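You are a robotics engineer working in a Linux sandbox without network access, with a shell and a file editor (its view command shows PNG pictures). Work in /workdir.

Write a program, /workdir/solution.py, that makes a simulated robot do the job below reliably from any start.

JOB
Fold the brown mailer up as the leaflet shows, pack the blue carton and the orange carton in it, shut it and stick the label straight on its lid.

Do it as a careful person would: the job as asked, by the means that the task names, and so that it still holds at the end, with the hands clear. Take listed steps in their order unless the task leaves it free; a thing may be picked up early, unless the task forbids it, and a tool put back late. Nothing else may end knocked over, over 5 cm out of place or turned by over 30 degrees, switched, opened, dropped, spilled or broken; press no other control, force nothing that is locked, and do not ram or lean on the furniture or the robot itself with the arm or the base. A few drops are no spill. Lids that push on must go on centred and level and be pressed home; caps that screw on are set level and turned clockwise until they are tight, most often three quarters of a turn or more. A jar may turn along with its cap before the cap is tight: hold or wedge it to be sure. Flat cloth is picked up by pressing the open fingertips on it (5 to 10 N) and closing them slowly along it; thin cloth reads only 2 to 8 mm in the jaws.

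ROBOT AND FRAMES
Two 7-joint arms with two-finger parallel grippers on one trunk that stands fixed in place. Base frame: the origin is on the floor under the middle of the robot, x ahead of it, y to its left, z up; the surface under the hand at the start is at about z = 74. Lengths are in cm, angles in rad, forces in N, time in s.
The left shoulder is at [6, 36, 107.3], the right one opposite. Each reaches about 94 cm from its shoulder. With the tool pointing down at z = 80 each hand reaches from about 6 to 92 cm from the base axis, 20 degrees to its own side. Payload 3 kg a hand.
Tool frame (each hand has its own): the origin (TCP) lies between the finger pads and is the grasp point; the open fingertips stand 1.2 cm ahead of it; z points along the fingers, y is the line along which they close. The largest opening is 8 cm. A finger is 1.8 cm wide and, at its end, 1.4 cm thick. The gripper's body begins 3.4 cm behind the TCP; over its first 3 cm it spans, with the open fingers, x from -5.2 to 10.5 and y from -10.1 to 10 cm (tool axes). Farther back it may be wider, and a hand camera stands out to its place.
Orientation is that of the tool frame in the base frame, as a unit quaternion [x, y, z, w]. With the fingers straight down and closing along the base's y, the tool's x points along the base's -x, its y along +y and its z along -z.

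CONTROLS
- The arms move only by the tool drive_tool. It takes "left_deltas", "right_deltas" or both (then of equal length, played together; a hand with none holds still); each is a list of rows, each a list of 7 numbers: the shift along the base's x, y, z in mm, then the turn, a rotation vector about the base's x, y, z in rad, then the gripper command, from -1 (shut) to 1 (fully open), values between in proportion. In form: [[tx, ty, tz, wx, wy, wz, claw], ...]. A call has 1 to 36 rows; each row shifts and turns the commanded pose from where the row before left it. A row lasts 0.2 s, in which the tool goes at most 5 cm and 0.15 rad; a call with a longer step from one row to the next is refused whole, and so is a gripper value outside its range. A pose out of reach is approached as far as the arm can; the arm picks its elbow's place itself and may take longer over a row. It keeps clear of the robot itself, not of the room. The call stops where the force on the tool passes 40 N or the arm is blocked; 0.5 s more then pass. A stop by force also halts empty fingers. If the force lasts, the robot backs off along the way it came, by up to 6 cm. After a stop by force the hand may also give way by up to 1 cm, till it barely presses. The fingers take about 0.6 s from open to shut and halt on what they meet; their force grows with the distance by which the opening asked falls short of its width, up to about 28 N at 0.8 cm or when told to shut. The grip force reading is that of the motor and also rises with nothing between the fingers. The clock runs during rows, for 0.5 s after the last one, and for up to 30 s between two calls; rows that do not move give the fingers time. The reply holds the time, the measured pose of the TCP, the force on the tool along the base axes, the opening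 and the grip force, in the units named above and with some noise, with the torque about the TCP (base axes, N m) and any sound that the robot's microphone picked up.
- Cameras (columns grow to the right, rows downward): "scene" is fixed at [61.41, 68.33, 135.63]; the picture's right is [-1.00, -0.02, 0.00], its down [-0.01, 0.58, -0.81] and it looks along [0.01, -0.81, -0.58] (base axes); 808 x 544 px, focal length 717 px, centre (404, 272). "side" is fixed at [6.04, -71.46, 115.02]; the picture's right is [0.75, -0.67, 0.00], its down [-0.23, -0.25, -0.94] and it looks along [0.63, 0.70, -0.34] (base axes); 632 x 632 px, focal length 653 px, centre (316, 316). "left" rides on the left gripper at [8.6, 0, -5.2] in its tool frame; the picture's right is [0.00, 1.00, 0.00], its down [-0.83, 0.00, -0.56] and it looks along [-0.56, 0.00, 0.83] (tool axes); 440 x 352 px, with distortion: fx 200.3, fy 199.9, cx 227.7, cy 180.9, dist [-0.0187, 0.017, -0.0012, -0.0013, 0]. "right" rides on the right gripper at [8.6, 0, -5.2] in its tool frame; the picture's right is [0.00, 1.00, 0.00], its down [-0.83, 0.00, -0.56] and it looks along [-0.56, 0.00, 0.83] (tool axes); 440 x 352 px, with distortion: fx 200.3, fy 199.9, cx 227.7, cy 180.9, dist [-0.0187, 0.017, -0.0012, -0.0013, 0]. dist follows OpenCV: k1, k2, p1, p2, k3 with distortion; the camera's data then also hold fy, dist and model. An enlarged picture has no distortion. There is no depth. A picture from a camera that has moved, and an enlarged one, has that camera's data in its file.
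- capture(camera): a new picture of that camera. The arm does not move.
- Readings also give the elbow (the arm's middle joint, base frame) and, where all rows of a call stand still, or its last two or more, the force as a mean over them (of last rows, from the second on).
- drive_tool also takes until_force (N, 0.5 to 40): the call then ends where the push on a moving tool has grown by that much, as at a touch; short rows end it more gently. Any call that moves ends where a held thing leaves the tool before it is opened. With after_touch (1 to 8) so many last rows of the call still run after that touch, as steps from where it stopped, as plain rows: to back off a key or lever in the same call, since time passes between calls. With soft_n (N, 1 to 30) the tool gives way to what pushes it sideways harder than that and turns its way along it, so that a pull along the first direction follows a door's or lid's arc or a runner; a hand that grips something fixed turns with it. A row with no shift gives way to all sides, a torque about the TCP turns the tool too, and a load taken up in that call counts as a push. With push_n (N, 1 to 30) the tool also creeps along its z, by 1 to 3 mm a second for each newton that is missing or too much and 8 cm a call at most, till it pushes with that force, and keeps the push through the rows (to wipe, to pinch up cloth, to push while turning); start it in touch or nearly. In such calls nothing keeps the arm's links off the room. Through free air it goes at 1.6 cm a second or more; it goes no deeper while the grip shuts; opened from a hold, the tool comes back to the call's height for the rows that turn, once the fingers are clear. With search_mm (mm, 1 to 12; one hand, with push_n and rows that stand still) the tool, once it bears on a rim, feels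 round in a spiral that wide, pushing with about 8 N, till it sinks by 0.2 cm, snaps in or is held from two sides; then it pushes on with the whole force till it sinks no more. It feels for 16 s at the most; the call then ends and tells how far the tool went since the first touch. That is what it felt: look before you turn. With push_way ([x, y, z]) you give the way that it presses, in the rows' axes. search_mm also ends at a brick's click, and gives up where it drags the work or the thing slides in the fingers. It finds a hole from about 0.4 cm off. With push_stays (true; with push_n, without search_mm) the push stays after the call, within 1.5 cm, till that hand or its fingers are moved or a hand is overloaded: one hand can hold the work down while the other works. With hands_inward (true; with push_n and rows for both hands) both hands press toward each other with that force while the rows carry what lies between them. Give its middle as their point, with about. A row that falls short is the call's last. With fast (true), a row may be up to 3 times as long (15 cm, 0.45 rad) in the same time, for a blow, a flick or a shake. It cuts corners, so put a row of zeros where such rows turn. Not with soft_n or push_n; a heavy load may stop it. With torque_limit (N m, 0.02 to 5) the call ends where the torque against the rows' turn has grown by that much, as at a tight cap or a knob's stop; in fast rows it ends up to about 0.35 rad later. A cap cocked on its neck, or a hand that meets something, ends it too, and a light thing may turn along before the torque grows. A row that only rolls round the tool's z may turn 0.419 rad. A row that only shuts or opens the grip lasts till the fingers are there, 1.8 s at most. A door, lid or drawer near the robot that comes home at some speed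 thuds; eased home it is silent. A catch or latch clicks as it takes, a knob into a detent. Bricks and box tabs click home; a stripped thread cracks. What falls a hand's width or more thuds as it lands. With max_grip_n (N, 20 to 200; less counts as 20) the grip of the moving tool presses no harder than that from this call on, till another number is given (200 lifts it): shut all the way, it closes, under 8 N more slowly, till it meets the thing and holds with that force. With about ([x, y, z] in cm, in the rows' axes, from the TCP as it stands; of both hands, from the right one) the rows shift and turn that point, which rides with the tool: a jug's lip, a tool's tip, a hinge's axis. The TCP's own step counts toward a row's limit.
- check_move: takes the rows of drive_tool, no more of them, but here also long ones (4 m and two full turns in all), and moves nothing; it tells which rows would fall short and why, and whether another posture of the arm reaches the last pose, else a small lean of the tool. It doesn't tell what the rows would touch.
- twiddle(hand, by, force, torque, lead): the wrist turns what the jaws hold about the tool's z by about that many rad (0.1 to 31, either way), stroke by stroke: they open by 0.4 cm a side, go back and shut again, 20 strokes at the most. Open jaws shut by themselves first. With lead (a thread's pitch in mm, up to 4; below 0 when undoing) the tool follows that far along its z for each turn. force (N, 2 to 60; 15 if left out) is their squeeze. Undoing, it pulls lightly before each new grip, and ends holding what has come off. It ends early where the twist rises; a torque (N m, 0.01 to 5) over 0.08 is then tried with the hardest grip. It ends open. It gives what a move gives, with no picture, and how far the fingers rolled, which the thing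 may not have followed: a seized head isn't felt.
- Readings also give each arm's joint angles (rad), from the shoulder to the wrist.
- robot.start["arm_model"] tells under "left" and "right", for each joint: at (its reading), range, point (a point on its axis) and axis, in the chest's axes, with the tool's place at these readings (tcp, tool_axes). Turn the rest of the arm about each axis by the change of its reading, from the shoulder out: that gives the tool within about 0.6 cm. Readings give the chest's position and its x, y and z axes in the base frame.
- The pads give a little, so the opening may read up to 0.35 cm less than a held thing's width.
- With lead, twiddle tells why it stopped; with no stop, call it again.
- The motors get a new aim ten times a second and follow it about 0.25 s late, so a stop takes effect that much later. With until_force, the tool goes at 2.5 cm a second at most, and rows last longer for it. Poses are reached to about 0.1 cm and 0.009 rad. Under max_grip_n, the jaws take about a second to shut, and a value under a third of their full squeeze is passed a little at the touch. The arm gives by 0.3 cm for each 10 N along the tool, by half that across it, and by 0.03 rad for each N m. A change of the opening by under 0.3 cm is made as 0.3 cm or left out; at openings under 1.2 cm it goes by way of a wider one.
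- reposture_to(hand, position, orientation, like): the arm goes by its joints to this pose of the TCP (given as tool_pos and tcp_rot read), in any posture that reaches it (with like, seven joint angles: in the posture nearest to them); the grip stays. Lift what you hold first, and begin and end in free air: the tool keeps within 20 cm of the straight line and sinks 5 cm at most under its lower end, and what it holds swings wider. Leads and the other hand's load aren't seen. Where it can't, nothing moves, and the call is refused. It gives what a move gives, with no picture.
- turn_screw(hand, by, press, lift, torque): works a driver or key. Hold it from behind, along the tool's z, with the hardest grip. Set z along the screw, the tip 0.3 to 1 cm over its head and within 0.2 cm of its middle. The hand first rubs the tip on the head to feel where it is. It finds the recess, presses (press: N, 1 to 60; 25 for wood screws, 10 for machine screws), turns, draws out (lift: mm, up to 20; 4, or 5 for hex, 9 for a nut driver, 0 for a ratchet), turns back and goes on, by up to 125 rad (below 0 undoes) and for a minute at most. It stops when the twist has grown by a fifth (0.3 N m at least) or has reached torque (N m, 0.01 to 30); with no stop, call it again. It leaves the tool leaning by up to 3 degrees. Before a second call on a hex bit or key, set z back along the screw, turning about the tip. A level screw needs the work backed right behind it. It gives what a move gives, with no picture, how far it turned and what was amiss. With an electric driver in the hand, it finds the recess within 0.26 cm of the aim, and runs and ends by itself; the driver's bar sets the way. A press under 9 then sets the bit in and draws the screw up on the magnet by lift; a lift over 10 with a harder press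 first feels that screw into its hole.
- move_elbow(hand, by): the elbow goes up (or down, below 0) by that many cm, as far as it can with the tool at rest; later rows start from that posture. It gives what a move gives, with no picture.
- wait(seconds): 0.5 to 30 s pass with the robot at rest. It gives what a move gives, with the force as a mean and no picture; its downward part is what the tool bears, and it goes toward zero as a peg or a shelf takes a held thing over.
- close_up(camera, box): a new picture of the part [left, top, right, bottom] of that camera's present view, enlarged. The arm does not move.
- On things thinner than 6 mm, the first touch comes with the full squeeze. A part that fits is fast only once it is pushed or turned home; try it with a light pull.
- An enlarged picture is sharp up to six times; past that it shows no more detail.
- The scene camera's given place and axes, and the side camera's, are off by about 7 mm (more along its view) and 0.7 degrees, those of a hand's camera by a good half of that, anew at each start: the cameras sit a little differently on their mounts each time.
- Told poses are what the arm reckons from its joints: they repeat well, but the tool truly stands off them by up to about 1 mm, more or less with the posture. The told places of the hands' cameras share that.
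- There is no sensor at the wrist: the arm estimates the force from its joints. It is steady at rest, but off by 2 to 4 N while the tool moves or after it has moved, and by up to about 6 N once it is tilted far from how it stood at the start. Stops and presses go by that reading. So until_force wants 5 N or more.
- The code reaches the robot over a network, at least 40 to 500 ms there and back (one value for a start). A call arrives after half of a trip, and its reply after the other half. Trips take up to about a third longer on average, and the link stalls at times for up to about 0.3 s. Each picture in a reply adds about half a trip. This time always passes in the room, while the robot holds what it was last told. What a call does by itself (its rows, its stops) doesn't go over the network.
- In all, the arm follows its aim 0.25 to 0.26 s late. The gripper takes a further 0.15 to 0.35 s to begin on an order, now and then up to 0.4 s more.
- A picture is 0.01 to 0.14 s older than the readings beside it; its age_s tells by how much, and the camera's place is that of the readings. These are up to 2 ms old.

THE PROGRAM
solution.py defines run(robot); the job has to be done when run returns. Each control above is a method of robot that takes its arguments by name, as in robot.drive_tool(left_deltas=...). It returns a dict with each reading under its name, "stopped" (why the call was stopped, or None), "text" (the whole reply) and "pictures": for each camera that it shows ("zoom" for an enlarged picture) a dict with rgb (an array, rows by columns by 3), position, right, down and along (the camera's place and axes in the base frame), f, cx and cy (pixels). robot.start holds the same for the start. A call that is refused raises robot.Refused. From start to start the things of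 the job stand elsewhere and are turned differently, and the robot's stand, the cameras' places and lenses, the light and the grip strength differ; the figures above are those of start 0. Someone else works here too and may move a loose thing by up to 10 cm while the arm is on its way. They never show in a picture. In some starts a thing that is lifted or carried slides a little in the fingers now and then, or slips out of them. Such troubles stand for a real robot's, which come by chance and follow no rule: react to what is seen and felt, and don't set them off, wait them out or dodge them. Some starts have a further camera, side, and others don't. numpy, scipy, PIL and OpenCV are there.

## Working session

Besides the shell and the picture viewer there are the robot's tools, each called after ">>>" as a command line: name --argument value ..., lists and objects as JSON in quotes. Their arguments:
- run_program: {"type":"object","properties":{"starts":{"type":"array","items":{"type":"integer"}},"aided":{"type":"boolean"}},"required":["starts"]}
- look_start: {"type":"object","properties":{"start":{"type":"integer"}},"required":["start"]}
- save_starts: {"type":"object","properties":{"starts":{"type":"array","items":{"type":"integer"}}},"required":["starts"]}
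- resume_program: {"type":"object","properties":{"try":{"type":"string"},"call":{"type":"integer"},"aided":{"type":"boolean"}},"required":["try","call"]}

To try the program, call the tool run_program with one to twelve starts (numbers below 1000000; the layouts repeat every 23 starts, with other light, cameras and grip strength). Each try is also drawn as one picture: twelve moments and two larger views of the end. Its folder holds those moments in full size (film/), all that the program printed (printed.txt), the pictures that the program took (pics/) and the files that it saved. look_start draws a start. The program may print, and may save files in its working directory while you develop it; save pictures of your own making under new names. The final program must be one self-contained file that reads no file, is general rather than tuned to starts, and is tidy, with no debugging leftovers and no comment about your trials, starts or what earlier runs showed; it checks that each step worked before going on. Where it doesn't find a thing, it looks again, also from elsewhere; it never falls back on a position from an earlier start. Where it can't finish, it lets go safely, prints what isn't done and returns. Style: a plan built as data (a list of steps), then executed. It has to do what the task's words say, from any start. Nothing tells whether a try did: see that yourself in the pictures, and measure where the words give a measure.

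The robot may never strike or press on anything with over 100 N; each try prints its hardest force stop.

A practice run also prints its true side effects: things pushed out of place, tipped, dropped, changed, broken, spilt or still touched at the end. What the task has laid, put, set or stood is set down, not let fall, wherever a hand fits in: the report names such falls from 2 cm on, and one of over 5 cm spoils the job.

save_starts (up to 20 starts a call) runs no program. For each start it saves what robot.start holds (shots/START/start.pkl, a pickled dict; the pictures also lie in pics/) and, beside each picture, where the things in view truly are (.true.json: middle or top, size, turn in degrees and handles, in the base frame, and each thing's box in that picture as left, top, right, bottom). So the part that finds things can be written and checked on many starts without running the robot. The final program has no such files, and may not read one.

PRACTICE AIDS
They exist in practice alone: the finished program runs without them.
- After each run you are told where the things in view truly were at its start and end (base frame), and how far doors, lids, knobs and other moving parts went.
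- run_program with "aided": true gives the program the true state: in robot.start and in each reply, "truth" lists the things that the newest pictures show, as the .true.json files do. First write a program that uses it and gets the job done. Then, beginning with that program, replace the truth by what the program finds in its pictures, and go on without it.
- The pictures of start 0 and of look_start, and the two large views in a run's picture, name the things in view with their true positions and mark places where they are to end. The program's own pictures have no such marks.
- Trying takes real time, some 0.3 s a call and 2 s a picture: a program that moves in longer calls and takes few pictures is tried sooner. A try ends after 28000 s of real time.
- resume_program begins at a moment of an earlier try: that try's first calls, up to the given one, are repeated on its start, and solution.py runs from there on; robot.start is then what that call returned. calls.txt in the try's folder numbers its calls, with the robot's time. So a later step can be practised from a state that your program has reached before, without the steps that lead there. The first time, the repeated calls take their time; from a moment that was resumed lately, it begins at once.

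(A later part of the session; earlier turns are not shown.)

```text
truly, parts that move: brown mailer right inner wall turns from 90 (shut) to 0 (open) degrees: 0 at the start, 0 to 99.3 on the way, 88.3 at the end; brown mailer right wall top turns from 90 (shut) to 0 (open) degrees: 0 at the start, -0.4 to 99.3 on the way, 90.9 at the end; brown mailer right outer wall turns from 90 (shut) to 0 (open) degrees: -0 at the start, -0.1 to 90.5 on the way, 89.5 at the end; brown mailer right back ear turns from 90 (shut) to 0 (open) degrees: 0 at the start, -36.9 to 151.1 on the way, 89.5 at the end; brown mailer front wall turns from 90 (shut) to 0 (open) degrees: 0 at the start, -0.6 to 149.4 on the way, 89.4 at the end; brown mailer left front ear turns from 90 (shut) to 0 (open) degrees: -0 at the start, -37.7 to 147.5 on the way, 89.5 at the end; brown mailer right front ear turns from 90 (shut) to 0 (open) degrees: -0 at the start, -37.7 to 150 on the way, 89.5 at the end; brown mailer right lid wing turns from 90 (shut) to 0 (open) degrees: 0 at the start, -10.7 to 152.5 on the way, 88.8 at the end
The mailer is folded, packed, shut and labelled.

start 427: the program ran to its end; ended at 912 s after 407 calls; force stops 1, the hardest at 40 N; side effects: none; picture: runs/100_start427/film.png
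truly, at the start (base frame, cm): brown mailer middle [66.5, -10.1, 74.1], turned 118.0 degrees; blue carton middle [54.3, -37.9, 75.1], turned -154.0 degrees; brown mailer inside top [66.2, -10.3, 74.3], turned 118.0 degrees; orange carton middle [70.1, -41.9, 75.1], turned 57.0 degrees; label middle [71.5, 21.4, 81.5], turned -89.0 degrees; label feeder middle [76.0, 21.5, 77.7], turned -89.0 degrees; brown mailer right front ear middle [68.3, 3.2, 74.1], turned to -0.0 degrees (shut 90.0, open 0.0); brown mailer right inner wall middle [58.2, 5.2, 74.1], turned to 0.0 degrees (shut 90.0, open 0.0); brown mailer right wall top middle [59.6, 2.7, 74.1], turned to 0.0 degrees (shut 90.0, open 0.0); brown mailer right outer wall middle [61.0, 0.0, 74.1], turned to -0.0 degrees (shut 90.0, open 0.0); brown mailer front wall middle [73.6, -6.3, 74.1], turned to 0.0 degrees (shut 90.0, open 0.0); brown mailer right back ear middle [54.4, -4.3, 74.1], turned to 0.0 degrees (shut 90.0, open 0.0); brown mailer left lid wing middle [57.0, -26.2, 74.1], turned to 0.0 degrees (shut 90.0, open 0.0); brown mailer tuck flap middle [45.9, -21.3, 74.1], turned to -0.0 degrees (shut 90.0, open 0.0); brown mailer lid middle [52.5, -17.7, 74.1], turned to -0.0 degrees (shut 90.0, open 0.0); brown mailer back wall middle [59.4, -13.9, 74.1], turned to -0.0 degrees (shut 90.0, open 0.0)
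truly, at the end (base frame, cm): brown mailer middle [57.1, -4.9, 74.1], turned -90.0 degrees; blue carton middle [57.2, -1.0, 75.4], turned 90.0 degrees; brown mailer inside top [57.5, -4.9, 74.3], turned -90.0 degrees; orange carton middle [57.4, -7.6, 75.4], turned 90.0 degrees; label middle [57.3, -8.1, 79.4], turned -91.0 degrees; label feeder middle [76.0, 21.5, 77.7], turned -89.0 degrees; brown mailer left wall top middle [57.2, 3.6, 79.5], turned to 89.8 degrees (shut 90.0, open 0.0); brown mailer right wall top middle [57.1, -13.5, 79.5], turned to 90.2 degrees (shut 90.0, open 0.0); brown mailer left back ear middle [60.2, 3.5, 76.6], turned to 89.5 degrees (shut 90.0, open 0.0); brown mailer right back ear middle [60.1, -13.5, 76.6], turned to 89.5 degrees (shut 90.0, open 0.0); brown mailer left outer wall middle [57.2, 3.9, 76.8], turned to 89.5 degrees (shut 90.0, open 0.0); brown mailer right outer wall middle [57.1, -13.8, 76.8], turned to 89.5 degrees (shut 90.0, open 0.0); brown mailer left lid wing middle [57.2, 2.8, 77.3], turned to 88.8 degrees (shut 90.0, open 0.0); brown mailer left inner wall middle [57.2, 3.2, 76.9], turned to 89.4 degrees (shut 90.0, open 0.0); brown mailer right lid wing middle [57.1, -12.7, 77.3], turned to 88.8 degrees (shut 90.0, open 0.0); brown mailer right inner wall middle [57.1, -13.1, 76.8], turned to 89.0 degrees (shut 90.0, open 0.0)
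truly, parts that move: brown mailer right front ear turns from 90 (shut) to 0 (open) degrees: -0 at the start, -27.9 to 157 on the way, 89.5 at the end; brown mailer right inner wall turns from 90 (shut) to 0 (open) degrees: 0 at the start, -0.3 to 98.9 on the way, 89 at the end; brown mailer right wall top turns from 90 (shut) to 0 (open) degrees: 0 at the start, -0.5 to 98.9 on the way, 90.2 at the end; brown mailer right outer wall turns from 90 (shut) to 0 (open) degrees: -0 at the start, -0.3 to 90.3 on the way, 89.5 at the end; brown mailer front wall turns from 90 (shut) to 0 (open) degrees: 0 at the start, -0.3 to 146.7 on the way, 89.4 at the end; brown mailer right back ear turns from 90 (shut) to 0 (open) degrees: 0 at the start, -52.5 to 152 on the way, 89.5 at the end; brown mailer left lid wing turns from 90 (shut) to 0 (open) degrees: 0 at the start, 0 to 154.3 on the way, 88.8 at the end; brown mailer tuck flap turns from 90 (shut) to 0 (open) degrees: -0 at the start, -0.5 to 114.6 on the way, 88 at the end
Could not press the lid home this time: the mailer has moved.
The mailer is folded, packed, shut and labelled.

start 428: the program ran to its end; ended at 949 s after 446 calls; force stops 4, the hardest at 53 N; side effects: none; picture: runs/100_start428/film.png
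truly, at the start (base frame, cm): brown mailer middle [66.9, 2.6, 74.1], turned 152.0 degrees; blue carton middle [72.2, -27.0, 75.1], turned -17.0 degrees; brown mailer inside top [66.7, 2.2, 74.3], turned 152.0 degrees; orange carton middle [56.8, -29.2, 75.1], turned -69.0 degrees; label middle [68.5, 27.0, 81.5], turned -58.0 degrees; brown mailer tuck flap middle [55.8, -18.1, 74.1], turned to -0.0 degrees (shut 90.0, open 0.0); brown mailer lid middle [59.4, -11.5, 74.1], turned to -0.0 degrees (shut 90.0, open 0.0); brown mailer right front ear middle [61.0, 14.7, 74.1], turned to -0.0 degrees (shut 90.0, open 0.0); label feeder middle [72.3, 29.5, 77.7], turned -58.0 degrees; brown mailer left lid wing middle [67.8, -16.1, 74.1], turned to 0.0 degrees (shut 90.0, open 0.0); brown mailer right lid wing middle [50.8, -7.1, 74.1], turned to 0.0 degrees (shut 90.0, open 0.0); brown mailer right outer wall middle [56.7, 8.0, 74.1], turned to -0.0 degrees (shut 90.0, open 0.0); brown mailer front wall middle [70.6, 9.7, 74.1], turned to 0.0 degrees (shut 90.0, open 0.0); brown mailer right wall top middle [54.1, 9.4, 74.1], turned to 0.0 degrees (shut 90.0, open 0.0); brown mailer right inner wall middle [51.5, 10.8, 74.1], turned to 0.0 degrees (shut 90.0, open 0.0); brown mailer back wall middle [63.1, -4.5, 74.1], turned to -0.0 degrees (shut 90.0, open 0.0)
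truly, at the end (base frame, cm): brown mailer middle [57.6, -5.0, 74.1], turned -90.0 degrees; blue carton middle [58.0, -1.8, 75.4], turned -90.0 degrees; brown mailer inside top [58.0, -5.0, 74.3], turned -90.0 degrees; orange carton middle [58.2, -7.5, 75.4], turned -90.0 degrees; label middle [57.8, -8.1, 79.4], turned -89.0 degrees; label feeder middle [72.3, 29.5, 77.7], turned -58.0 degrees; brown mailer left wall top middle [57.6, 3.6, 79.5], turned to 89.2 degrees (shut 90.0, open 0.0); brown mailer right wall top middle [57.6, -13.5, 79.5], turned to 89.9 degrees (shut 90.0, open 0.0); brown mailer left back ear middle [60.6, 3.6, 76.6], turned to 89.5 degrees (shut 90.0, open 0.0); brown mailer right back ear middle [60.6, -13.5, 76.6], turned to 89.5 degrees (shut 90.0, open 0.0); brown mailer left outer wall middle [57.6, 3.9, 76.8], turned to 89.5 degrees (shut 90.0, open 0.0); brown mailer right outer wall middle [57.6, -13.8, 76.8], turned to 89.5 degrees (shut 90.0, open 0.0); brown mailer left lid wing middle [57.6, 2.8, 77.3], turned to 88.8 degrees (shut 90.0, open 0.0); brown mailer left inner wall middle [57.6, 3.2, 76.9], turned to 90.0 degrees (shut 90.0, open 0.0); brown mailer right lid wing middle [57.6, -12.7, 77.3], turned to 88.8 degrees (shut 90.0, open 0.0); brown mailer right inner wall middle [57.6, -13.1, 76.9], turned to 89.3 degrees (shut 90.0, open 0.0)
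truly, parts that move: brown mailer tuck flap turns from 90 (shut) to 0 (open) degrees: -0 at the start, -0 to 110.3 on the way, 88 at the end; brown mailer lid turns from 90 (shut) to 0 (open) degrees: -0 at the start, -20.4 to 91.5 on the way, 91.5 at the end; brown mailer right front ear turns from 90 (shut) to 0 (open) degrees: -0 at the start, -28.5 to 143.4 on the way, 89.5 at the end; brown mailer left lid wing turns from 90 (shut) to 0 (open) degrees: 0 at the start, 0 to 153.5 on the way, 88.8 at the end; brown mailer right lid wing turns from 90 (shut) to 0 (open) degrees: 0 at the start, -11.3 to 151.9 on the way, 88.8 at the end; brown mailer right outer wall turns from 90 (shut) to 0 (open) degrees: -0 at the start, -1.3 to 90.5 on the way, 89.5 at the end; brown mailer front wall turns from 90 (shut) to 0 (open) degrees: 0 at the start, -1 to 147.1 on the way, 89.4 at the end; brown mailer right wall top turns from 90 (shut) to 0 (open) degrees: 0 at the start, -0.7 to 99.2 on the way, 89.9 at the end
Could not slide the mailer to the table's edge this time: stopped in row 5 (left hand): the force on the tool passed its limit at 40 N (the readings are from after the stop); the commanded pose is now the measured one.
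Could not slide the mailer to the table's edge this time: stopped in row 4 (left hand): the force on the tool passed its limit at 46 N (the readings are from after the stop); the commanded pose is now the measured one.
Could not slide the mailer to the table's edge this time: stopped in row 4 (left hand): the force on the tool passed its limit at 53 N (the readings are from after the stop); the commanded pose is now the measured one.
The mailer is folded, packed, shut and labelled.

start 429: the program ran to its end; ended at 903 s after 408 calls; force stops 1, the hardest at 40 N; side effects: none; picture: runs/100_start429/film.png
truly, at the start (base frame, cm): brown mailer middle [61.4, 11.5, 74.1], turned -163.0 degrees; blue carton middle [48.6, -24.5, 75.1], turned 69.0 degrees; brown mailer inside top [61.5, 11.1, 74.3], turned -163.0 degrees; orange carton middle [60.5, -28.7, 75.1], turned 91.0 degrees; label middle [51.9, 32.8, 81.5], turned -68.0 degrees; label feeder middle [56.1, 34.5, 77.7], turned -68.0 degrees; brown mailer right lid wing middle [57.0, -6.7, 74.1], turned to 0.0 degrees (shut 90.0, open 0.0); brown mailer front wall middle [59.0, 19.1, 74.1], turned to 0.0 degrees (shut 90.0, open 0.0); brown mailer left front ear middle [69.4, 22.3, 74.1], turned to -0.0 degrees (shut 90.0, open 0.0); brown mailer tuck flap middle [68.4, -10.9, 74.1], turned to -0.0 degrees (shut 90.0, open 0.0); brown mailer left outer wall middle [72.4, 14.9, 74.1], turned to -0.0 degrees (shut 90.0, open 0.0); brown mailer lid middle [66.2, -3.8, 74.1], turned to -0.0 degrees (shut 90.0, open 0.0); brown mailer right back ear middle [53.4, 0.7, 74.1], turned to 0.0 degrees (shut 90.0, open 0.0); brown mailer right front ear middle [48.7, 15.8, 74.1],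 turned to -0.0 degrees (shut 90.0, open 0.0); brown mailer left wall top middle [75.3, 15.8, 74.1], turned to 0.0 degrees (shut 90.0, open 0.0); brown mailer left inner wall middle [78.0, 16.7, 74.1], turned to 0.0 degrees (shut 90.0, open 0.0)
truly, at the end (base frame, cm): brown mailer middle [56.6, 7.9, 74.1], turned -90.0 degrees; blue carton middle [57.0, 12.2, 75.4], turned 89.0 degrees; brown mailer inside top [57.0, 7.9, 74.3], turned -90.0 degrees; orange carton middle [57.0, 5.4, 75.4], turned 89.0 degrees; label middle [56.9, 4.7, 79.4], turned -90.0 degrees; label feeder middle [56.1, 34.5, 77.7], turned -68.0 degrees; brown mailer right wall top middle [56.6, -0.6, 79.5], turned to 90.1 degrees (shut 90.0, open 0.0); brown mailer left wall top middle [56.6, 16.5, 79.5], turned to 89.0 degrees (shut 90.0, open 0.0); brown mailer right back ear middle [59.6, -0.6, 76.6], turned to 89.5 degrees (shut 90.0, open 0.0); brown mailer left back ear middle [59.6, 16.4, 76.6], turned to 89.5 degrees (shut 90.0, open 0.0); brown mailer right outer wall middle [56.6, -0.9, 76.8], turned to 89.5 degrees (shut 90.0, open 0.0); brown mailer left outer wall middle [56.6, 16.8, 76.8], turned to 89.5 degrees (shut 90.0, open 0.0); brown mailer right lid wing middle [56.6, 0.2, 77.3], turned to 88.8 degrees (shut 90.0, open 0.0); brown mailer right inner wall middle [56.6, -0.2, 76.8], turned to 89.1 degrees (shut 90.0, open 0.0); brown mailer left lid wing middle [56.6, 15.7, 77.3], turned to 88.8 degrees (shut 90.0, open 0.0); brown mailer left inner wall middle [56.6, 16.1, 76.9], turned to 90.2 degrees (shut 90.0, open 0.0)
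truly, parts that move: brown mailer right lid wing turns from 90 (shut) to 0 (open) degrees: 0 at the start, -10.7 to 153.5 on the way, 88.8 at the end; brown mailer front wall turns from 90 (shut) to 0 (open) degrees: 0 at the start, -0.1 to 146.7 on the way, 89.5 at the end; brown mailer left front ear turns from 90 (shut) to 0 (open) degrees: -0 at the start, -27.9 to 149 on the way, 89.5 at the end; brown mailer tuck flap turns from 90 (shut) to 0 (open) degrees: -0 at the start, -0 to 112.4 on the way, 88 at the end; brown mailer left outer wall turns from 90 (shut) to 0 (open) degrees: -0 at the start, -0.7 to 90.5 on the way, 89.5 at the end; brown mailer lid turns from 90 (shut) to 0 (open) degrees: -0 at the start, -20 to 91.5 on the way, 91.5 at the end; brown mailer right back ear turns from 90 (shut) to 0 (open) degrees: 0 at the start, -53.1 to 149.8 on the way, 89.5 at the end; brown mailer right front ear turns from 90 (shut) to 0 (open) degrees: -0 at the start, -27.9 to 148.9 on the way, 89.5 at the end
Could not fold the right ears in this time: stopped in row 12 (right hand): the force on the tool passed its limit at 40 N (the readings are from after the stop); the commanded pose is now the measured one.
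The mailer is folded, packed, shut and labelled.

start 430: the program ran to its end; ended at 916 s after 435 calls; force stops 0; side effects: none; picture: runs/100_start430/film.png
truly, at the start (base frame, cm): brown mailer middle [60.3, -10.8, 74.1], turned 34.0 degrees; blue carton middle [71.2, -26.8, 75.1], turned -76.0 degrees; brown mailer inside top [60.1, -10.5, 74.3], turned 34.0 degrees; orange carton middle [52.9, -33.4, 75.1], turned -158.0 degrees; label middle [50.4, 23.8, 81.5], turned -70.0 degrees; brown mailer tuck flap middle [47.2, 8.6, 74.1], turned to -0.0 degrees (shut 90.0, open 0.0); brown mailer left lid wing middle [43.3, -2.9, 74.1], turned to 0.0 degrees (shut 90.0, open 0.0); brown mailer lid middle [51.4, 2.4, 74.1], turned to -0.0 degrees (shut 90.0, open 0.0); brown mailer left front ear middle [55.8, -23.5, 74.1], turned to -0.0 degrees (shut 90.0, open 0.0); brown mailer left back ear middle [46.9, -10.4, 74.1], turned to 0.0 degrees (shut 90.0, open 0.0); brown mailer back wall middle [55.8, -4.2, 74.1], turned to -0.0 degrees (shut 90.0, open 0.0); brown mailer left inner wall middle [45.9, -20.6, 74.1], turned to 0.0 degrees (shut 90.0, open 0.0); brown mailer right lid wing middle [59.3, 7.8, 74.1], turned to 0.0 degrees (shut 90.0, open 0.0); brown mailer left wall top middle [48.3, -19.0, 74.1], turned to 0.0 degrees (shut 90.0, open 0.0); brown mailer left outer wall middle [50.8, -17.3, 74.1], turned to -0.0 degrees (shut 90.0, open 0.0); label feeder middle [54.7, 25.4, 77.7], turned -70.0 degrees
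truly, at the end (base frame, cm): brown mailer middle [56.9, -4.1, 74.1], turned -89.0 degrees; blue carton middle [56.9, -0.1, 75.4], turned -89.0 degrees; brown mailer inside top [57.3, -4.1, 74.3], turned -89.0 degrees; orange carton middle [57.1, -6.8, 75.4], turned -89.0 degrees; label middle [57.1, -7.7, 79.4], turned -89.0 degrees; label feeder middle [54.6, 25.4, 77.7], turned -70.0 degrees; brown mailer right wall top middle [57.0, -12.6, 79.5], turned to 90.4 degrees (shut 90.0, open 0.0); brown mailer left wall top middle [56.7, 4.4, 79.5], turned to 89.8 degrees (shut 90.0, open 0.0); brown mailer right back ear middle [60.0, -12.6, 76.6], turned to 89.5 degrees (shut 90.0, open 0.0); brown mailer right outer wall middle [57.0, -13.0, 76.8], turned to 89.5 degrees (shut 90.0, open 0.0); brown mailer left back ear middle [59.7, 4.4, 76.6], turned to 89.5 degrees (shut 90.0, open 0.0); brown mailer right lid wing middle [57.1, -11.9, 77.3], turned to 88.8 degrees (shut 90.0, open 0.0); brown mailer left outer wall middle [56.7, 4.7, 76.8], turned to 89.5 degrees (shut 90.0, open 0.0); brown mailer right inner wall middle [57.0, -12.3, 76.8], turned to 88.8 degrees (shut 90.0, open 0.0); brown mailer left lid wing middle [56.8, 3.6, 77.3], turned to 88.8 degrees (shut 90.0, open 0.0); brown mailer left inner wall middle [56.7, 4.0, 76.9], turned to 89.4 degrees (shut 90.0, open 0.0)
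truly, parts that move: brown mailer tuck flap turns from 90 (shut) to 0 (open) degrees: -0 at the start, -0.4 to 111.1 on the way, 88 at the end; brown mailer left lid wing turns from 90 (shut) to 0 (open) degrees: 0 at the start, 0 to 153.4 on the way, 88.8 at the end; brown mailer lid turns from 90 (shut) to 0 (open) degrees: -0 at the start, -18.9 to 91.5 on the way, 91.5 at the end; brown mailer left front ear turns from 90 (shut) to 0 (open) degrees: -0 at the start, -29 to 148.8 on the way, 89.5 at the end; brown mailer left back ear turns from 90 (shut) to 0 (open) degrees: 0 at the start, -50.2 to 148.4 on the way, 89.5 at the end; brown mailer back wall turns from 90 (shut) to 0 (open) degrees: -0 at the start, -0 to 153.9 on the way, 91 at the end; brown mailer left inner wall turns from 90 (shut) to 0 (open) degrees: 0 at the start, 0 to 99.5 on the way, 89.4 at the end; brown mailer right lid wing turns from 90 (shut) to 0 (open) degrees: 0 at the start, -10.4 to 150.6 on the way, 88.8 at the end
Could not move the blue carton aside this time: the carton is not in the fingers.
The mailer is folded, packed, shut and labelled.

start 431: the program ran to its end; ended at 806 s after 390 calls; force stops 0; side effects: none; picture: runs/100_start431/film.png
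truly, at the start (base frame, cm): brown mailer middle [66.9, 11.1, 74.1], turned -148.0 degrees; blue carton middle [59.0, -31.4, 75.1], turned -41.0 degrees; brown mailer inside top [67.2, 10.8, 74.3], turned -148.0 degrees; orange carton middle [59.4, -13.3, 75.1], turned 109.0 degrees; label middle [76.4, 32.0, 81.5], turned -88.0 degrees; brown mailer front wall middle [62.7, 17.9, 74.1], turned to 0.0 degrees (shut 90.0, open 0.0); brown mailer right front ear middle [53.6, 12.1, 74.1], turned to -0.0 degrees (shut 90.0, open 0.0); brown mailer left front ear middle [72.0, 23.5, 74.1], turned to -0.0 degrees (shut 90.0, open 0.0); brown mailer right outer wall middle [57.2, 5.1, 74.1], turned to -0.0 degrees (shut 90.0, open 0.0); brown mailer left outer wall middle [76.7, 17.2, 74.1], turned to -0.0 degrees (shut 90.0, open 0.0); label feeder middle [81.0, 32.2, 77.7], turned -88.0 degrees; brown mailer right wall top middle [54.6, 3.5, 74.1], turned to 0.0 degrees (shut 90.0, open 0.0); brown mailer left wall top middle [79.3, 18.7, 74.1], turned to 0.0 degrees (shut 90.0, open 0.0); brown mailer right lid wing middle [67.2, -7.6, 74.1], turned to 0.0 degrees (shut 90.0, open 0.0); brown mailer right inner wall middle [52.1, 1.9, 74.1], turned to 0.0 degrees (shut 90.0, open 0.0); brown mailer back wall middle [71.2, 4.2, 74.1], turned to -0.0 degrees (shut 90.0, open 0.0)
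truly, at the end (base frame, cm): brown mailer middle [57.2, 5.8, 74.1], turned -90.0 degrees; blue carton middle [57.3, 10.4, 75.4], turned -91.0 degrees; brown mailer inside top [57.6, 5.8, 74.3], turned -90.0 degrees; orange carton middle [57.4, 3.4, 75.4], turned 89.0 degrees; label middle [57.3, 2.8, 79.4], turned -91.0 degrees; brown mailer right wall top middle [57.1, -2.7, 79.5], turned to 90.1 degrees (shut 90.0, open 0.0); brown mailer left wall top middle [57.2, 14.4, 79.5], turned to 90.5 degrees (shut 90.0, open 0.0); brown mailer right back ear middle [60.1, -2.7, 76.6], turned to 89.5 degrees (shut 90.0, open 0.0); brown mailer right outer wall middle [57.1, -3.0, 76.8], turned to 89.5 degrees (shut 90.0, open 0.0); brown mailer left back ear middle [60.2, 14.3, 76.6], turned to 89.5 degrees (shut 90.0, open 0.0); brown mailer left outer wall middle [57.2, 14.7, 76.8], turned to 89.5 degrees (shut 90.0, open 0.0); brown mailer right lid wing middle [57.1, -1.9, 77.3], turned to 88.8 degrees (shut 90.0, open 0.0); brown mailer right inner wall middle [57.1, -2.3, 76.8], turned to 89.1 degrees (shut 90.0, open 0.0); brown mailer left lid wing middle [57.3, 13.6, 77.3], turned to 88.8 degrees (shut 90.0, open 0.0); brown mailer left inner wall middle [57.2, 14.0, 76.8], turned to 88.8 degrees (shut 90.0, open 0.0); label feeder middle [81.0, 32.2, 77.7], turned -88.0 degrees
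truly, parts that move: brown mailer front wall turns from 90 (shut) to 0 (open) degrees: 0 at the start, -0.1 to 146 on the way, 89.4 at the end; brown mailer right front ear turns from 90 (shut) to 0 (open) degrees: -0 at the start, -27 to 156.4 on the way, 89.5 at the end; brown mailer left front ear turns from 90 (shut) to 0 (open) degrees: -0 at the start, -27 to 147.7 on the way, 89.5 at the end; brown mailer right outer wall turns from 90 (shut) to 0 (open) degrees: -0 at the start, -1.3 to 90.5 on the way, 89.5 at the end; brown mailer left outer wall turns from 90 (shut) to 0 (open) degrees: -0 at the start, -0.2 to 90.5 on the way, 89.5 at the end; brown mailer right wall top turns from 90 (shut) to 0 (open) degrees: 0 at the start, -0.4 to 99.1 on the way, 90.1 at the end; brown mailer left wall top turns from 90 (shut) to 0 (open) degrees: 0 at the start, -0.5 to 98.1 on the way, 90.5 at the end; brown mailer right lid wing turns from 90 (shut) to 0 (open) degrees: 0 at the start, -10.2 to 154.8 on the way, 88.8 at the end
The mailer is folded, packed, shut and labelled.

start 432: the program ran to its end; ended at 798 s after 378 calls; force stops 0; side effects: none; picture: runs/100_start432/film.png
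truly, at the start (base frame, cm): brown mailer middle [67.5, 5.0, 74.1], turned 158.0 degrees; blue carton middle [67.7, -26.9, 75.1], turned -151.0 degrees; brown mailer inside top [67.4, 4.6, 74.3], turned 158.0 degrees; orange carton middle [82.9, -19.1, 75.1], turned -167.0 degrees; label middle [87.8, 42.0, 81.5], turned -114.0 degrees; brown mailer right front ear middle [60.5, 16.4, 74.1], turned to -0.0 degrees (shut 90.0, open 0.0); brown mailer tuck flap middle [58.7, -16.8, 74.1], turned to -0.0 degrees (shut 90.0, open 0.0); brown mailer left lid wing middle [70.4, -13.5, 74.1], turned to 0.0 degrees (shut 90.0, open 0.0); brown mailer front wall middle [70.6, 12.4, 74.1], turned to 0.0 degrees (shut 90.0, open 0.0); brown mailer lid middle [61.5, -9.8, 74.1], turned to -0.0 degrees (shut 90.0, open 0.0); brown mailer right outer wall middle [56.9, 9.3, 74.1], turned to -0.0 degrees (shut 90.0, open 0.0); brown mailer right wall top middle [54.1, 10.4, 74.1], turned to -0.0 degrees (shut 90.0, open 0.0); brown mailer right inner wall middle [51.4, 11.5, 74.1], turned to -0.0 degrees (shut 90.0, open 0.0); brown mailer left back ear middle [74.6, -6.4, 74.1], turned to 0.0 degrees (shut 90.0, open 0.0); brown mailer back wall middle [64.5, -2.5, 74.1], turned to -0.0 degrees (shut 90.0, open 0.0); brown mailer right lid wing middle [52.6, -6.3, 74.1], turned to 0.0 degrees (shut 90.0, open 0.0)
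truly, at the end (base frame, cm): brown mailer middle [60.9, 8.1, 74.1], turned -88.0 degrees; blue carton middle [61.1, 12.0, 75.4], turned 92.0 degrees; brown mailer inside top [61.3, 8.1, 74.3], turned -88.0 degrees; orange carton middle [61.3, 5.5, 75.4], turned -88.0 degrees; label middle [61.2, 5.0, 79.4], turned -88.0 degrees; brown mailer right wall top middle [61.2, -0.4, 79.5], turned to 89.9 degrees (shut 90.0, open 0.0); brown mailer left wall top middle [60.5, 16.6, 79.5], turned to 90.2 degrees (shut 90.0, open 0.0); brown mailer right outer wall middle [61.2, -0.8, 76.8], turned to 89.5 degrees (shut 90.0, open 0.0); brown mailer left outer wall middle [60.5, 16.9, 76.8], turned to 89.5 degrees (shut 90.0, open 0.0); brown mailer right lid wing middle [61.2, 0.4, 77.3], turned to 88.8 degrees (shut 90.0, open 0.0); brown mailer right back ear middle [64.2, -0.3, 76.6], turned to 89.5 degrees (shut 90.0, open 0.0); brown mailer left back ear middle [63.5, 16.7, 76.6], turned to 89.5 degrees (shut 90.0, open 0.0); brown mailer right inner wall middle [61.2, 0.0, 76.9], turned to 89.4 degrees (shut 90.0, open 0.0); brown mailer left lid wing middle [60.6, 15.8, 77.3], turned to 88.8 degrees (shut 90.0, open 0.0); brown mailer right front ear middle [58.1, -0.5, 76.7], turned to 89.5 degrees (shut 90.0, open 0.0); brown mailer left inner wall middle [60.5, 16.2, 76.8], turned to 89.0 degrees (shut 90.0, open 0.0)
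truly, parts that move: brown mailer right front ear turns from 90 (shut) to 0 (open) degrees: -0 at the start, -43.2 to 155.4 on the way, 89.5 at the end; brown mailer tuck flap turns from 90 (shut) to 0 (open) degrees: -0 at the start, -0.6 to 111.2 on the way, 88 at the end; brown mailer left lid wing turns from 90 (shut) to 0 (open) degrees: 0 at the start, 0 to 153.1 on the way, 88.8 at the end; brown mailer front wall turns from 90 (shut) to 0 (open) degrees: 0 at the start, 0 to 150.9 on the way, 89.3 at the end; brown mailer lid turns from 90 (shut) to 0 (open) degrees: -0 at the start, -21.3 to 91.5 on the way, 91.5 at the end; brown mailer right outer wall turns from 90 (shut) to 0 (open) degrees: -0 at the start, -1.3 to 90.5 on the way, 89.5 at the end; brown mailer right wall top turns from 90 (shut) to 0 (open) degrees: -0 at the start, -0.5 to 99.4 on the way, 89.9 at the end; brown mailer right inner wall turns from 90 (shut) to 0 (open) degrees: -0 at the start, -0.4 to 99.8 on the way, 89.4 at the end
Could not pack the blue carton this time: the carton is not in the fingers.
The mailer is folded, packed, shut and labelled.

start 433: the program ran to its end; ended at 896 s after 366 calls; force stops 0; side effects: none; picture: runs/100_start433/film.png
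truly, at the start (base frame, cm): brown mailer middle [58.1, -18.9, 74.1], turned -23.0 degrees; blue carton middle [52.2, -37.7, 75.1], turned 80.0 degrees; brown mailer inside top [58.2, -18.5, 74.3], turned -23.0 degrees; orange carton middle [76.6, -37.8, 75.1], turned 46.0 degrees; label middle [49.9, 9.9, 81.5], turned -65.0 degrees; label feeder middle [54.0, 11.8, 77.7], turned -65.0 degrees; brown mailer lid middle [64.2, -4.2, 74.1], turned to -0.0 degrees (shut 90.0, open 0.0); brown mailer left lid wing middle [55.4, -0.4, 74.1], turned to 0.0 degrees (shut 90.0, open 0.0); brown mailer tuck flap middle [67.1, 2.8, 74.1], turned to -0.0 degrees (shut 90.0, open 0.0); brown mailer back wall middle [61.2, -11.4, 74.1], turned to -0.0 degrees (shut 90.0, open 0.0); brown mailer left back ear middle [51.1, -7.4, 74.1], turned to 0.0 degrees (shut 90.0, open 0.0); brown mailer right lid wing middle [73.1, -7.8, 74.1], turned to 0.0 degrees (shut 90.0, open 0.0); brown mailer front wall middle [55.0, -26.3, 74.1], turned to 0.0 degrees (shut 90.0, open 0.0); brown mailer left front ear middle [45.0, -22.0, 74.1], turned to -0.0 degrees (shut 90.0, open 0.0); brown mailer right back ear middle [71.1, -15.8, 74.1], turned to 0.0 degrees (shut 90.0, open 0.0); brown mailer right front ear middle [65.0, -30.4, 74.1], turned to -0.0 degrees (shut 90.0, open 0.0)
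truly, at the end (base frame, cm): brown mailer middle [57.0, -8.0, 74.1], turned -90.0 degrees; blue carton middle [57.4, -4.0, 75.4], turned 90.0 degrees; brown mailer inside top [57.4, -8.0, 74.3], turned -90.0 degrees; orange carton middle [57.3, -10.6, 75.4], turned 90.0 degrees; label middle [49.9, 9.9, 81.5], turned -65.0 degrees; label feeder middle [54.0, 11.8, 77.7], turned -65.0 degrees; brown mailer right wall top middle [57.1, -16.5, 79.4], turned to 90.6 degrees (shut 90.0, open 0.0); brown mailer left wall top middle [57.0, 0.5, 79.5], turned to 90.3 degrees (shut 90.0, open 0.0); brown mailer right back ear middle [60.0, -16.5, 76.6], turned to 89.5 degrees (shut 90.0, open 0.0); brown mailer left back ear middle [60.0, 0.5, 76.6], turned to 89.5 degrees (shut 90.0, open 0.0); brown mailer right lid wing middle [56.8, -15.8, 77.9], turned to 88.6 degrees (shut 90.0, open 0.0); brown mailer right outer wall middle [57.1, -16.9, 76.8], turned to 89.5 degrees (shut 90.0, open 0.0); brown mailer left outer wall middle [57.0, 0.8, 76.8], turned to 89.5 degrees (shut 90.0, open 0.0); brown mailer left lid wing middle [56.8, -0.3, 77.9], turned to 88.6 degrees (shut 90.0, open 0.0); brown mailer right inner wall middle [57.1, -16.2, 76.8], turned to 88.6 degrees (shut 90.0, open 0.0); brown mailer left inner wall middle [57.0, 0.1, 76.8], turned to 89.0 degrees (shut 90.0, open 0.0)
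truly, parts that move: brown mailer lid turns from 90 (shut) to 0 (open) degrees: -0 at the start, -19.5 to 84.2 on the way, 84.2 at the end; brown mailer left lid wing turns from 90 (shut) to 0 (open) degrees: 0 at the start, 0 to 152.4 on the way, 88.6 at the end; brown mailer tuck flap turns from 90 (shut) to 0 (open) degrees: -0 at the start, -0 to 110.2 on the way, 94.9 at the end; brown mailer back wall turns from 90 (shut) to 0 (open) degrees: -0 at the start, -0 to 153.5 on the way, 91.4 at the end; brown mailer left back ear turns from 90 (shut) to 0 (open) degrees: 0 at the start, -48.8 to 149.8 on the way, 89.5 at the end; brown mailer right lid wing turns from 90 (shut) to 0 (open) degrees: 0 at the start, -11 to 154.4 on the way, 88.6 at the end; brown mailer front wall turns from 90 (shut) to 0 (open) degrees: 0 at the start, 0 to 147.6 on the way, 89.4 at the end; brown mailer left front ear turns from 90 (shut) to 0 (open) degrees: -0 at the start, -31 to 148.3 on the way, 89.5 at the end
Could not press the lid home this time: the mailer has moved.
Could not press the lid home this time: the mailer has moved.
Could not press the lid home this time: the mailer has moved.
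Stopped: every try has failed. Not done: press the lid home; lay the label on the lid; press the label on.

start 434: the program ran to its end; ended at 804 s after 386 calls; force stops 0; side effects: none; picture: runs/100_start434/film.png
truly, at the start (base frame, cm): brown mailer middle [65.1, 11.4, 74.1], turned -172.0 degrees; blue carton middle [64.4, -39.7, 75.1], turned 129.0 degrees; brown mailer inside top [65.1, 11.0, 74.3], turned -172.0 degrees; orange carton middle [69.6, -29.4, 75.1], turned 2.0 degrees; label middle [60.0, 31.5, 81.5], turned -106.0 degrees; label feeder middle [64.3, 30.3, 77.7], turned -106.0 degrees; brown mailer right front ear middle [53.2, 17.7, 74.1], turned to -0.0 degrees (shut 90.0, open 0.0); brown mailer front wall middle [63.9, 19.4, 74.1], turned to 0.0 degrees (shut 90.0, open 0.0); brown mailer right outer wall middle [53.7, 9.8, 74.1], turned to -0.0 degrees (shut 90.0, open 0.0); brown mailer right wall top middle [50.7, 9.4, 74.1], turned to 0.0 degrees (shut 90.0, open 0.0); brown mailer right inner wall middle [47.8, 9.0, 74.1], turned to 0.0 degrees (shut 90.0, open 0.0); brown mailer left front ear middle [74.7, 20.8, 74.1], turned to -0.0 degrees (shut 90.0, open 0.0); brown mailer right back ear middle [55.4, 2.1, 74.1], turned to 0.0 degrees (shut 90.0, open 0.0); brown mailer back wall middle [66.2, 3.4, 74.1], turned to -0.0 degrees (shut 90.0, open 0.0); brown mailer left outer wall middle [76.4, 13.1, 74.1], turned to -0.0 degrees (shut 90.0, open 0.0); brown mailer left wall top middle [79.4, 13.5, 74.1], turned to 0.0 degrees (shut 90.0, open 0.0)
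truly, at the end (base frame, cm): brown mailer middle [57.4, -4.9, 74.1], turned -90.0 degrees; blue carton middle [57.5, -0.7, 75.4], turned 90.0 degrees; brown mailer inside top [57.8, -4.9, 74.3], turned -90.0 degrees; orange carton middle [57.9, -7.4, 75.4], turned -90.0 degrees; label middle [57.9, -8.1, 79.4], turned -89.0 degrees; label feeder middle [64.4, 30.3, 77.7], turned -106.0 degrees; brown mailer right wall top middle [57.5, -13.4, 79.5], turned to 89.8 degrees (shut 90.0, open 0.0); brown mailer left wall top middle [57.4, 3.6, 79.5], turned to 88.8 degrees (shut 90.0, open 0.0); brown mailer right back ear middle [60.5, -13.4, 76.6], turned to 89.5 degrees (shut 90.0, open 0.0); brown mailer left back ear middle [60.4, 3.6, 76.6], turned to 89.5 degrees (shut 90.0, open 0.0); brown mailer right outer wall middle [57.5, -13.8, 76.8], turned to 89.5 degrees (shut 90.0, open 0.0); brown mailer left outer wall middle [57.4, 3.9, 76.8], turned to 89.5 degrees (shut 90.0, open 0.0); brown mailer right lid wing middle [57.5, -12.7, 77.3], turned to 88.8 degrees (shut 90.0, open 0.0); brown mailer left lid wing middle [57.4, 2.8, 77.3], turned to 88.8 degrees (shut 90.0, open 0.0); brown mailer right inner wall middle [57.5, -13.1, 76.9], turned to 89.4 degrees (shut 90.0, open 0.0); brown mailer left inner wall middle [57.4, 3.2, 76.9], turned to 90.4 degrees (shut 90.0, open 0.0)
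truly, parts that move: brown mailer right front ear turns from 90 (shut) to 0 (open) degrees: -0 at the start, -28.2 to 145.3 on the way, 89.5 at the end; brown mailer front wall turns from 90 (shut) to 0 (open) degrees: 0 at the start, 0 to 147 on the way, 89.4 at the end; brown mailer right outer wall turns from 90 (shut) to 0 (open) degrees: -0 at the start, -0.3 to 90.5 on the way, 89.5 at the end; brown mailer right wall top turns from 90 (shut) to 0 (open) degrees: 0 at the start, -0.4 to 98.7 on the way, 89.8 at the end; brown mailer right inner wall turns from 90 (shut) to 0 (open) degrees: 0 at the start, 0 to 97.2 on the way, 89.4 at the end; brown mailer left front ear turns from 90 (shut) to 0 (open) degrees: -0 at the start, -28.2 to 147.3 on the way, 89.5 at the end; brown mailer right back ear turns from 90 (shut) to 0 (open) degrees: 0 at the start, -42.3 to 150.9 on the way, 89.5 at the end; brown mailer back wall turns from 90 (shut) to 0 (open) degrees: -0 at the start, -0.2 to 151.9 on the way, 90.8 at the end
The mailer is folded, packed, shut and labelled.

start 435: the program ran to its end; ended at 821 s after 387 calls; force stops 0; side effects: none; picture: runs/100_start435/film.png
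truly, at the start (base frame, cm): brown mailer middle [63.8, -27.7, 74.1], turned -18.0 degrees; blue carton middle [66.2, -44.7, 75.1], turned 90.0 degrees; brown mailer inside top [63.9, -27.3, 74.3], turned -18.0 degrees; orange carton middle [78.2, -45.1, 75.1], turned -164.0 degrees; label middle [71.6, 23.8, 81.5], turned -76.0 degrees; brown mailer left front ear middle [51.0, -31.8, 74.1], turned to -0.0 degrees (shut 90.0, open 0.0); brown mailer front wall middle [61.3, -35.3, 74.1], turned to 0.0 degrees (shut 90.0, open 0.0); brown mailer left lid wing middle [59.6, -9.4, 74.1], turned to 0.0 degrees (shut 90.0, open 0.0); brown mailer left outer wall middle [52.9, -24.1, 74.1], turned to -0.0 degrees (shut 90.0, open 0.0); brown mailer left wall top middle [50.0, -23.2, 74.1], turned to -0.0 degrees (shut 90.0, open 0.0); brown mailer left inner wall middle [47.2, -22.2, 74.1], turned to -0.0 degrees (shut 90.0, open 0.0); brown mailer right front ear middle [71.6, -38.6, 74.1], turned to -0.0 degrees (shut 90.0, open 0.0); brown mailer left back ear middle [55.9, -16.8, 74.1], turned to 0.0 degrees (shut 90.0, open 0.0); brown mailer tuck flap middle [71.1, -5.4, 74.1], turned to -0.0 degrees (shut 90.0, open 0.0); brown mailer lid middle [68.7, -12.5, 74.1], turned to -0.0 degrees (shut 90.0, open 0.0); brown mailer right outer wall middle [74.7, -31.3, 74.1], turned to -0.0 degrees (shut 90.0, open 0.0)
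truly, at the end (base frame, cm): brown mailer middle [57.1, -5.2, 74.1], turned -90.0 degrees; blue carton middle [57.3, -1.1, 75.4], turned 89.0 degrees; brown mailer inside top [57.5, -5.2, 74.3], turned -90.0 degrees; orange carton middle [57.1, -7.6, 75.4], turned 89.0 degrees; label middle [57.1, -8.1, 79.4], turned -90.0 degrees; label feeder middle [76.0, 24.8, 77.7], turned -76.0 degrees; brown mailer right wall top middle [57.0, -13.7, 79.5], turned to 90.4 degrees (shut 90.0, open 0.0); brown mailer left wall top middle [57.1, 3.4, 79.5], turned to 90.2 degrees (shut 90.0, open 0.0); brown mailer right back ear middle [60.0, -13.7, 76.6], turned to 89.5 degrees (shut 90.0, open 0.0); brown mailer left back ear middle [60.1, 3.3, 76.6], turned to 89.5 degrees (shut 90.0, open 0.0); brown mailer right outer wall middle [57.0, -14.0, 76.8], turned to 89.5 degrees (shut 90.0, open 0.0); brown mailer left outer wall middle [57.1, 3.7, 76.8], turned to 89.5 degrees (shut 90.0, open 0.0); brown mailer right lid wing middle [57.1, -12.9, 77.3], turned to 88.8 degrees (shut 90.0, open 0.0); brown mailer left lid wing middle [57.1, 2.6, 77.3], turned to 88.8 degrees (shut 90.0, open 0.0); brown mailer right inner wall middle [57.0, -13.3, 76.8], turned to 88.9 degrees (shut 90.0, open 0.0); brown mailer left inner wall middle [57.1, 3.0, 76.8], turned to 89.0 degrees (shut 90.0, open 0.0)
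truly, parts that move: brown mailer left front ear turns from 90 (shut) to 0 (open) degrees: -0 at the start, -28.1 to 147.4 on the way, 89.5 at the end; brown mailer front wall turns from 90 (shut) to 0 (open) degrees: 0 at the start, 0 to 146.9 on the way, 89.4 at the end; brown mailer left lid wing turns from 90 (shut) to 0 (open) degrees: 0 at the start, 0 to 153.6 on the way, 88.8 at the end; brown mailer left outer wall turns from 90 (shut) to 0 (open) degrees: -0 at the start, -0.5 to 90.5 on the way, 89.5 at the end; brown mailer left wall top turns from 90 (shut) to 0 (open) degrees: -0 at the start, -0.5 to 98.3 on the way, 90.2 at the end; brown mailer left inner wall turns from 90 (shut) to 0 (open) degrees: -0 at the start, -0 to 99.7 on the way, 89 at the end; brown mailer right front ear turns from 90 (shut) to 0 (open) degrees: -0 at the start, -28.1 to 151.2 on the way, 89.5 at the end; brown mailer left back ear turns from 90 (shut) to 0 (open) degrees: 0 at the start, -47.6 to 150.2 on the way, 89.5 at the end
Could not pack the blue carton this time: the carton is not in the fingers.
Could not press the lid home this time: the mailer has moved.
The mailer is folded, packed, shut and labelled.
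```

```bash
cd /workdir && cp solution.py sol_100_final.py && cat t80.py && ls runs/100_start433/pics | tail -30 && tail -32 runs/100_start433/calls.txt | cut -c1-220
```

```text
import sys,cv2,numpy as np
run=sys.argv[1]; names=sys.argv[2:]
ims=[]
for n in names:
    im=cv2.imread(f'runs/{run}/pics/{n}.png'); h,w=im.shape[:2]
    im=im[h//2-120:h//2+130, w//2-120:w//2+130]
    im=cv2.resize(im,None,fx=1.6,fy=1.6,interpolation=cv2.INTER_CUBIC); im=np.clip(im.astype(float)*1.3,0,255).astype(np.uint8)
    cv2.putText(im,n,(4,14),0,.5,(0,255,255),1); ims.append(im)
ims+=[ims[0]*0]*(-len(ims)%4)
cv2.imwrite('v/a.png',np.vstack([np.hstack(ims[i:i+4]) for i in range(0,len(ims),4)]))
376_left.json
376_left.png
381_left.json
381_left.png
382_right.json
382_right.png
384_left.json
384_left.png
392_left.json
392_left.png
393_right.json
393_right.png
395_left.json
395_left.png
399_left.json
399_left.png
400_right.json
400_right.png
402_left.json
402_left.png
406_left.json
406_left.png
407_right.json
407_right.png
409_left.json
409_left.png
415_left.json
415_left.png
416_right.json
416_right.png
335 828.6 s drive_tool
336 829.1 s capture
337 833.7 s drive_tool
338 836.7 s drive_tool
339 840.0 s drive_tool
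340 842.2 s drive_tool
341 845.1 s drive_tool
342 851.6 s drive_tool
343 852.1 s capture
344 852.8 s capture
345 857.6 s drive_tool
346 858.0 s capture
347 860.1 s drive_tool
348 862.3 s drive_tool
349 865.3 s drive_tool
350 865.7 s capture
351 866.4 s capture
352 871.1 s drive_tool
353 871.6 s capture
354 873.6 s drive_tool
355 875.8 s drive_tool
356 878.8 s drive_tool
357 879.2 s capture
358 879.9 s capture
359 884.6 s drive_tool
360 885.1 s capture
361 887.1 s drive_tool
362 889.1 s drive_tool
363 892.1 s drive_tool
364 894.6 s reposture_to
365 895.0 s capture
366 895.7 s capture
```

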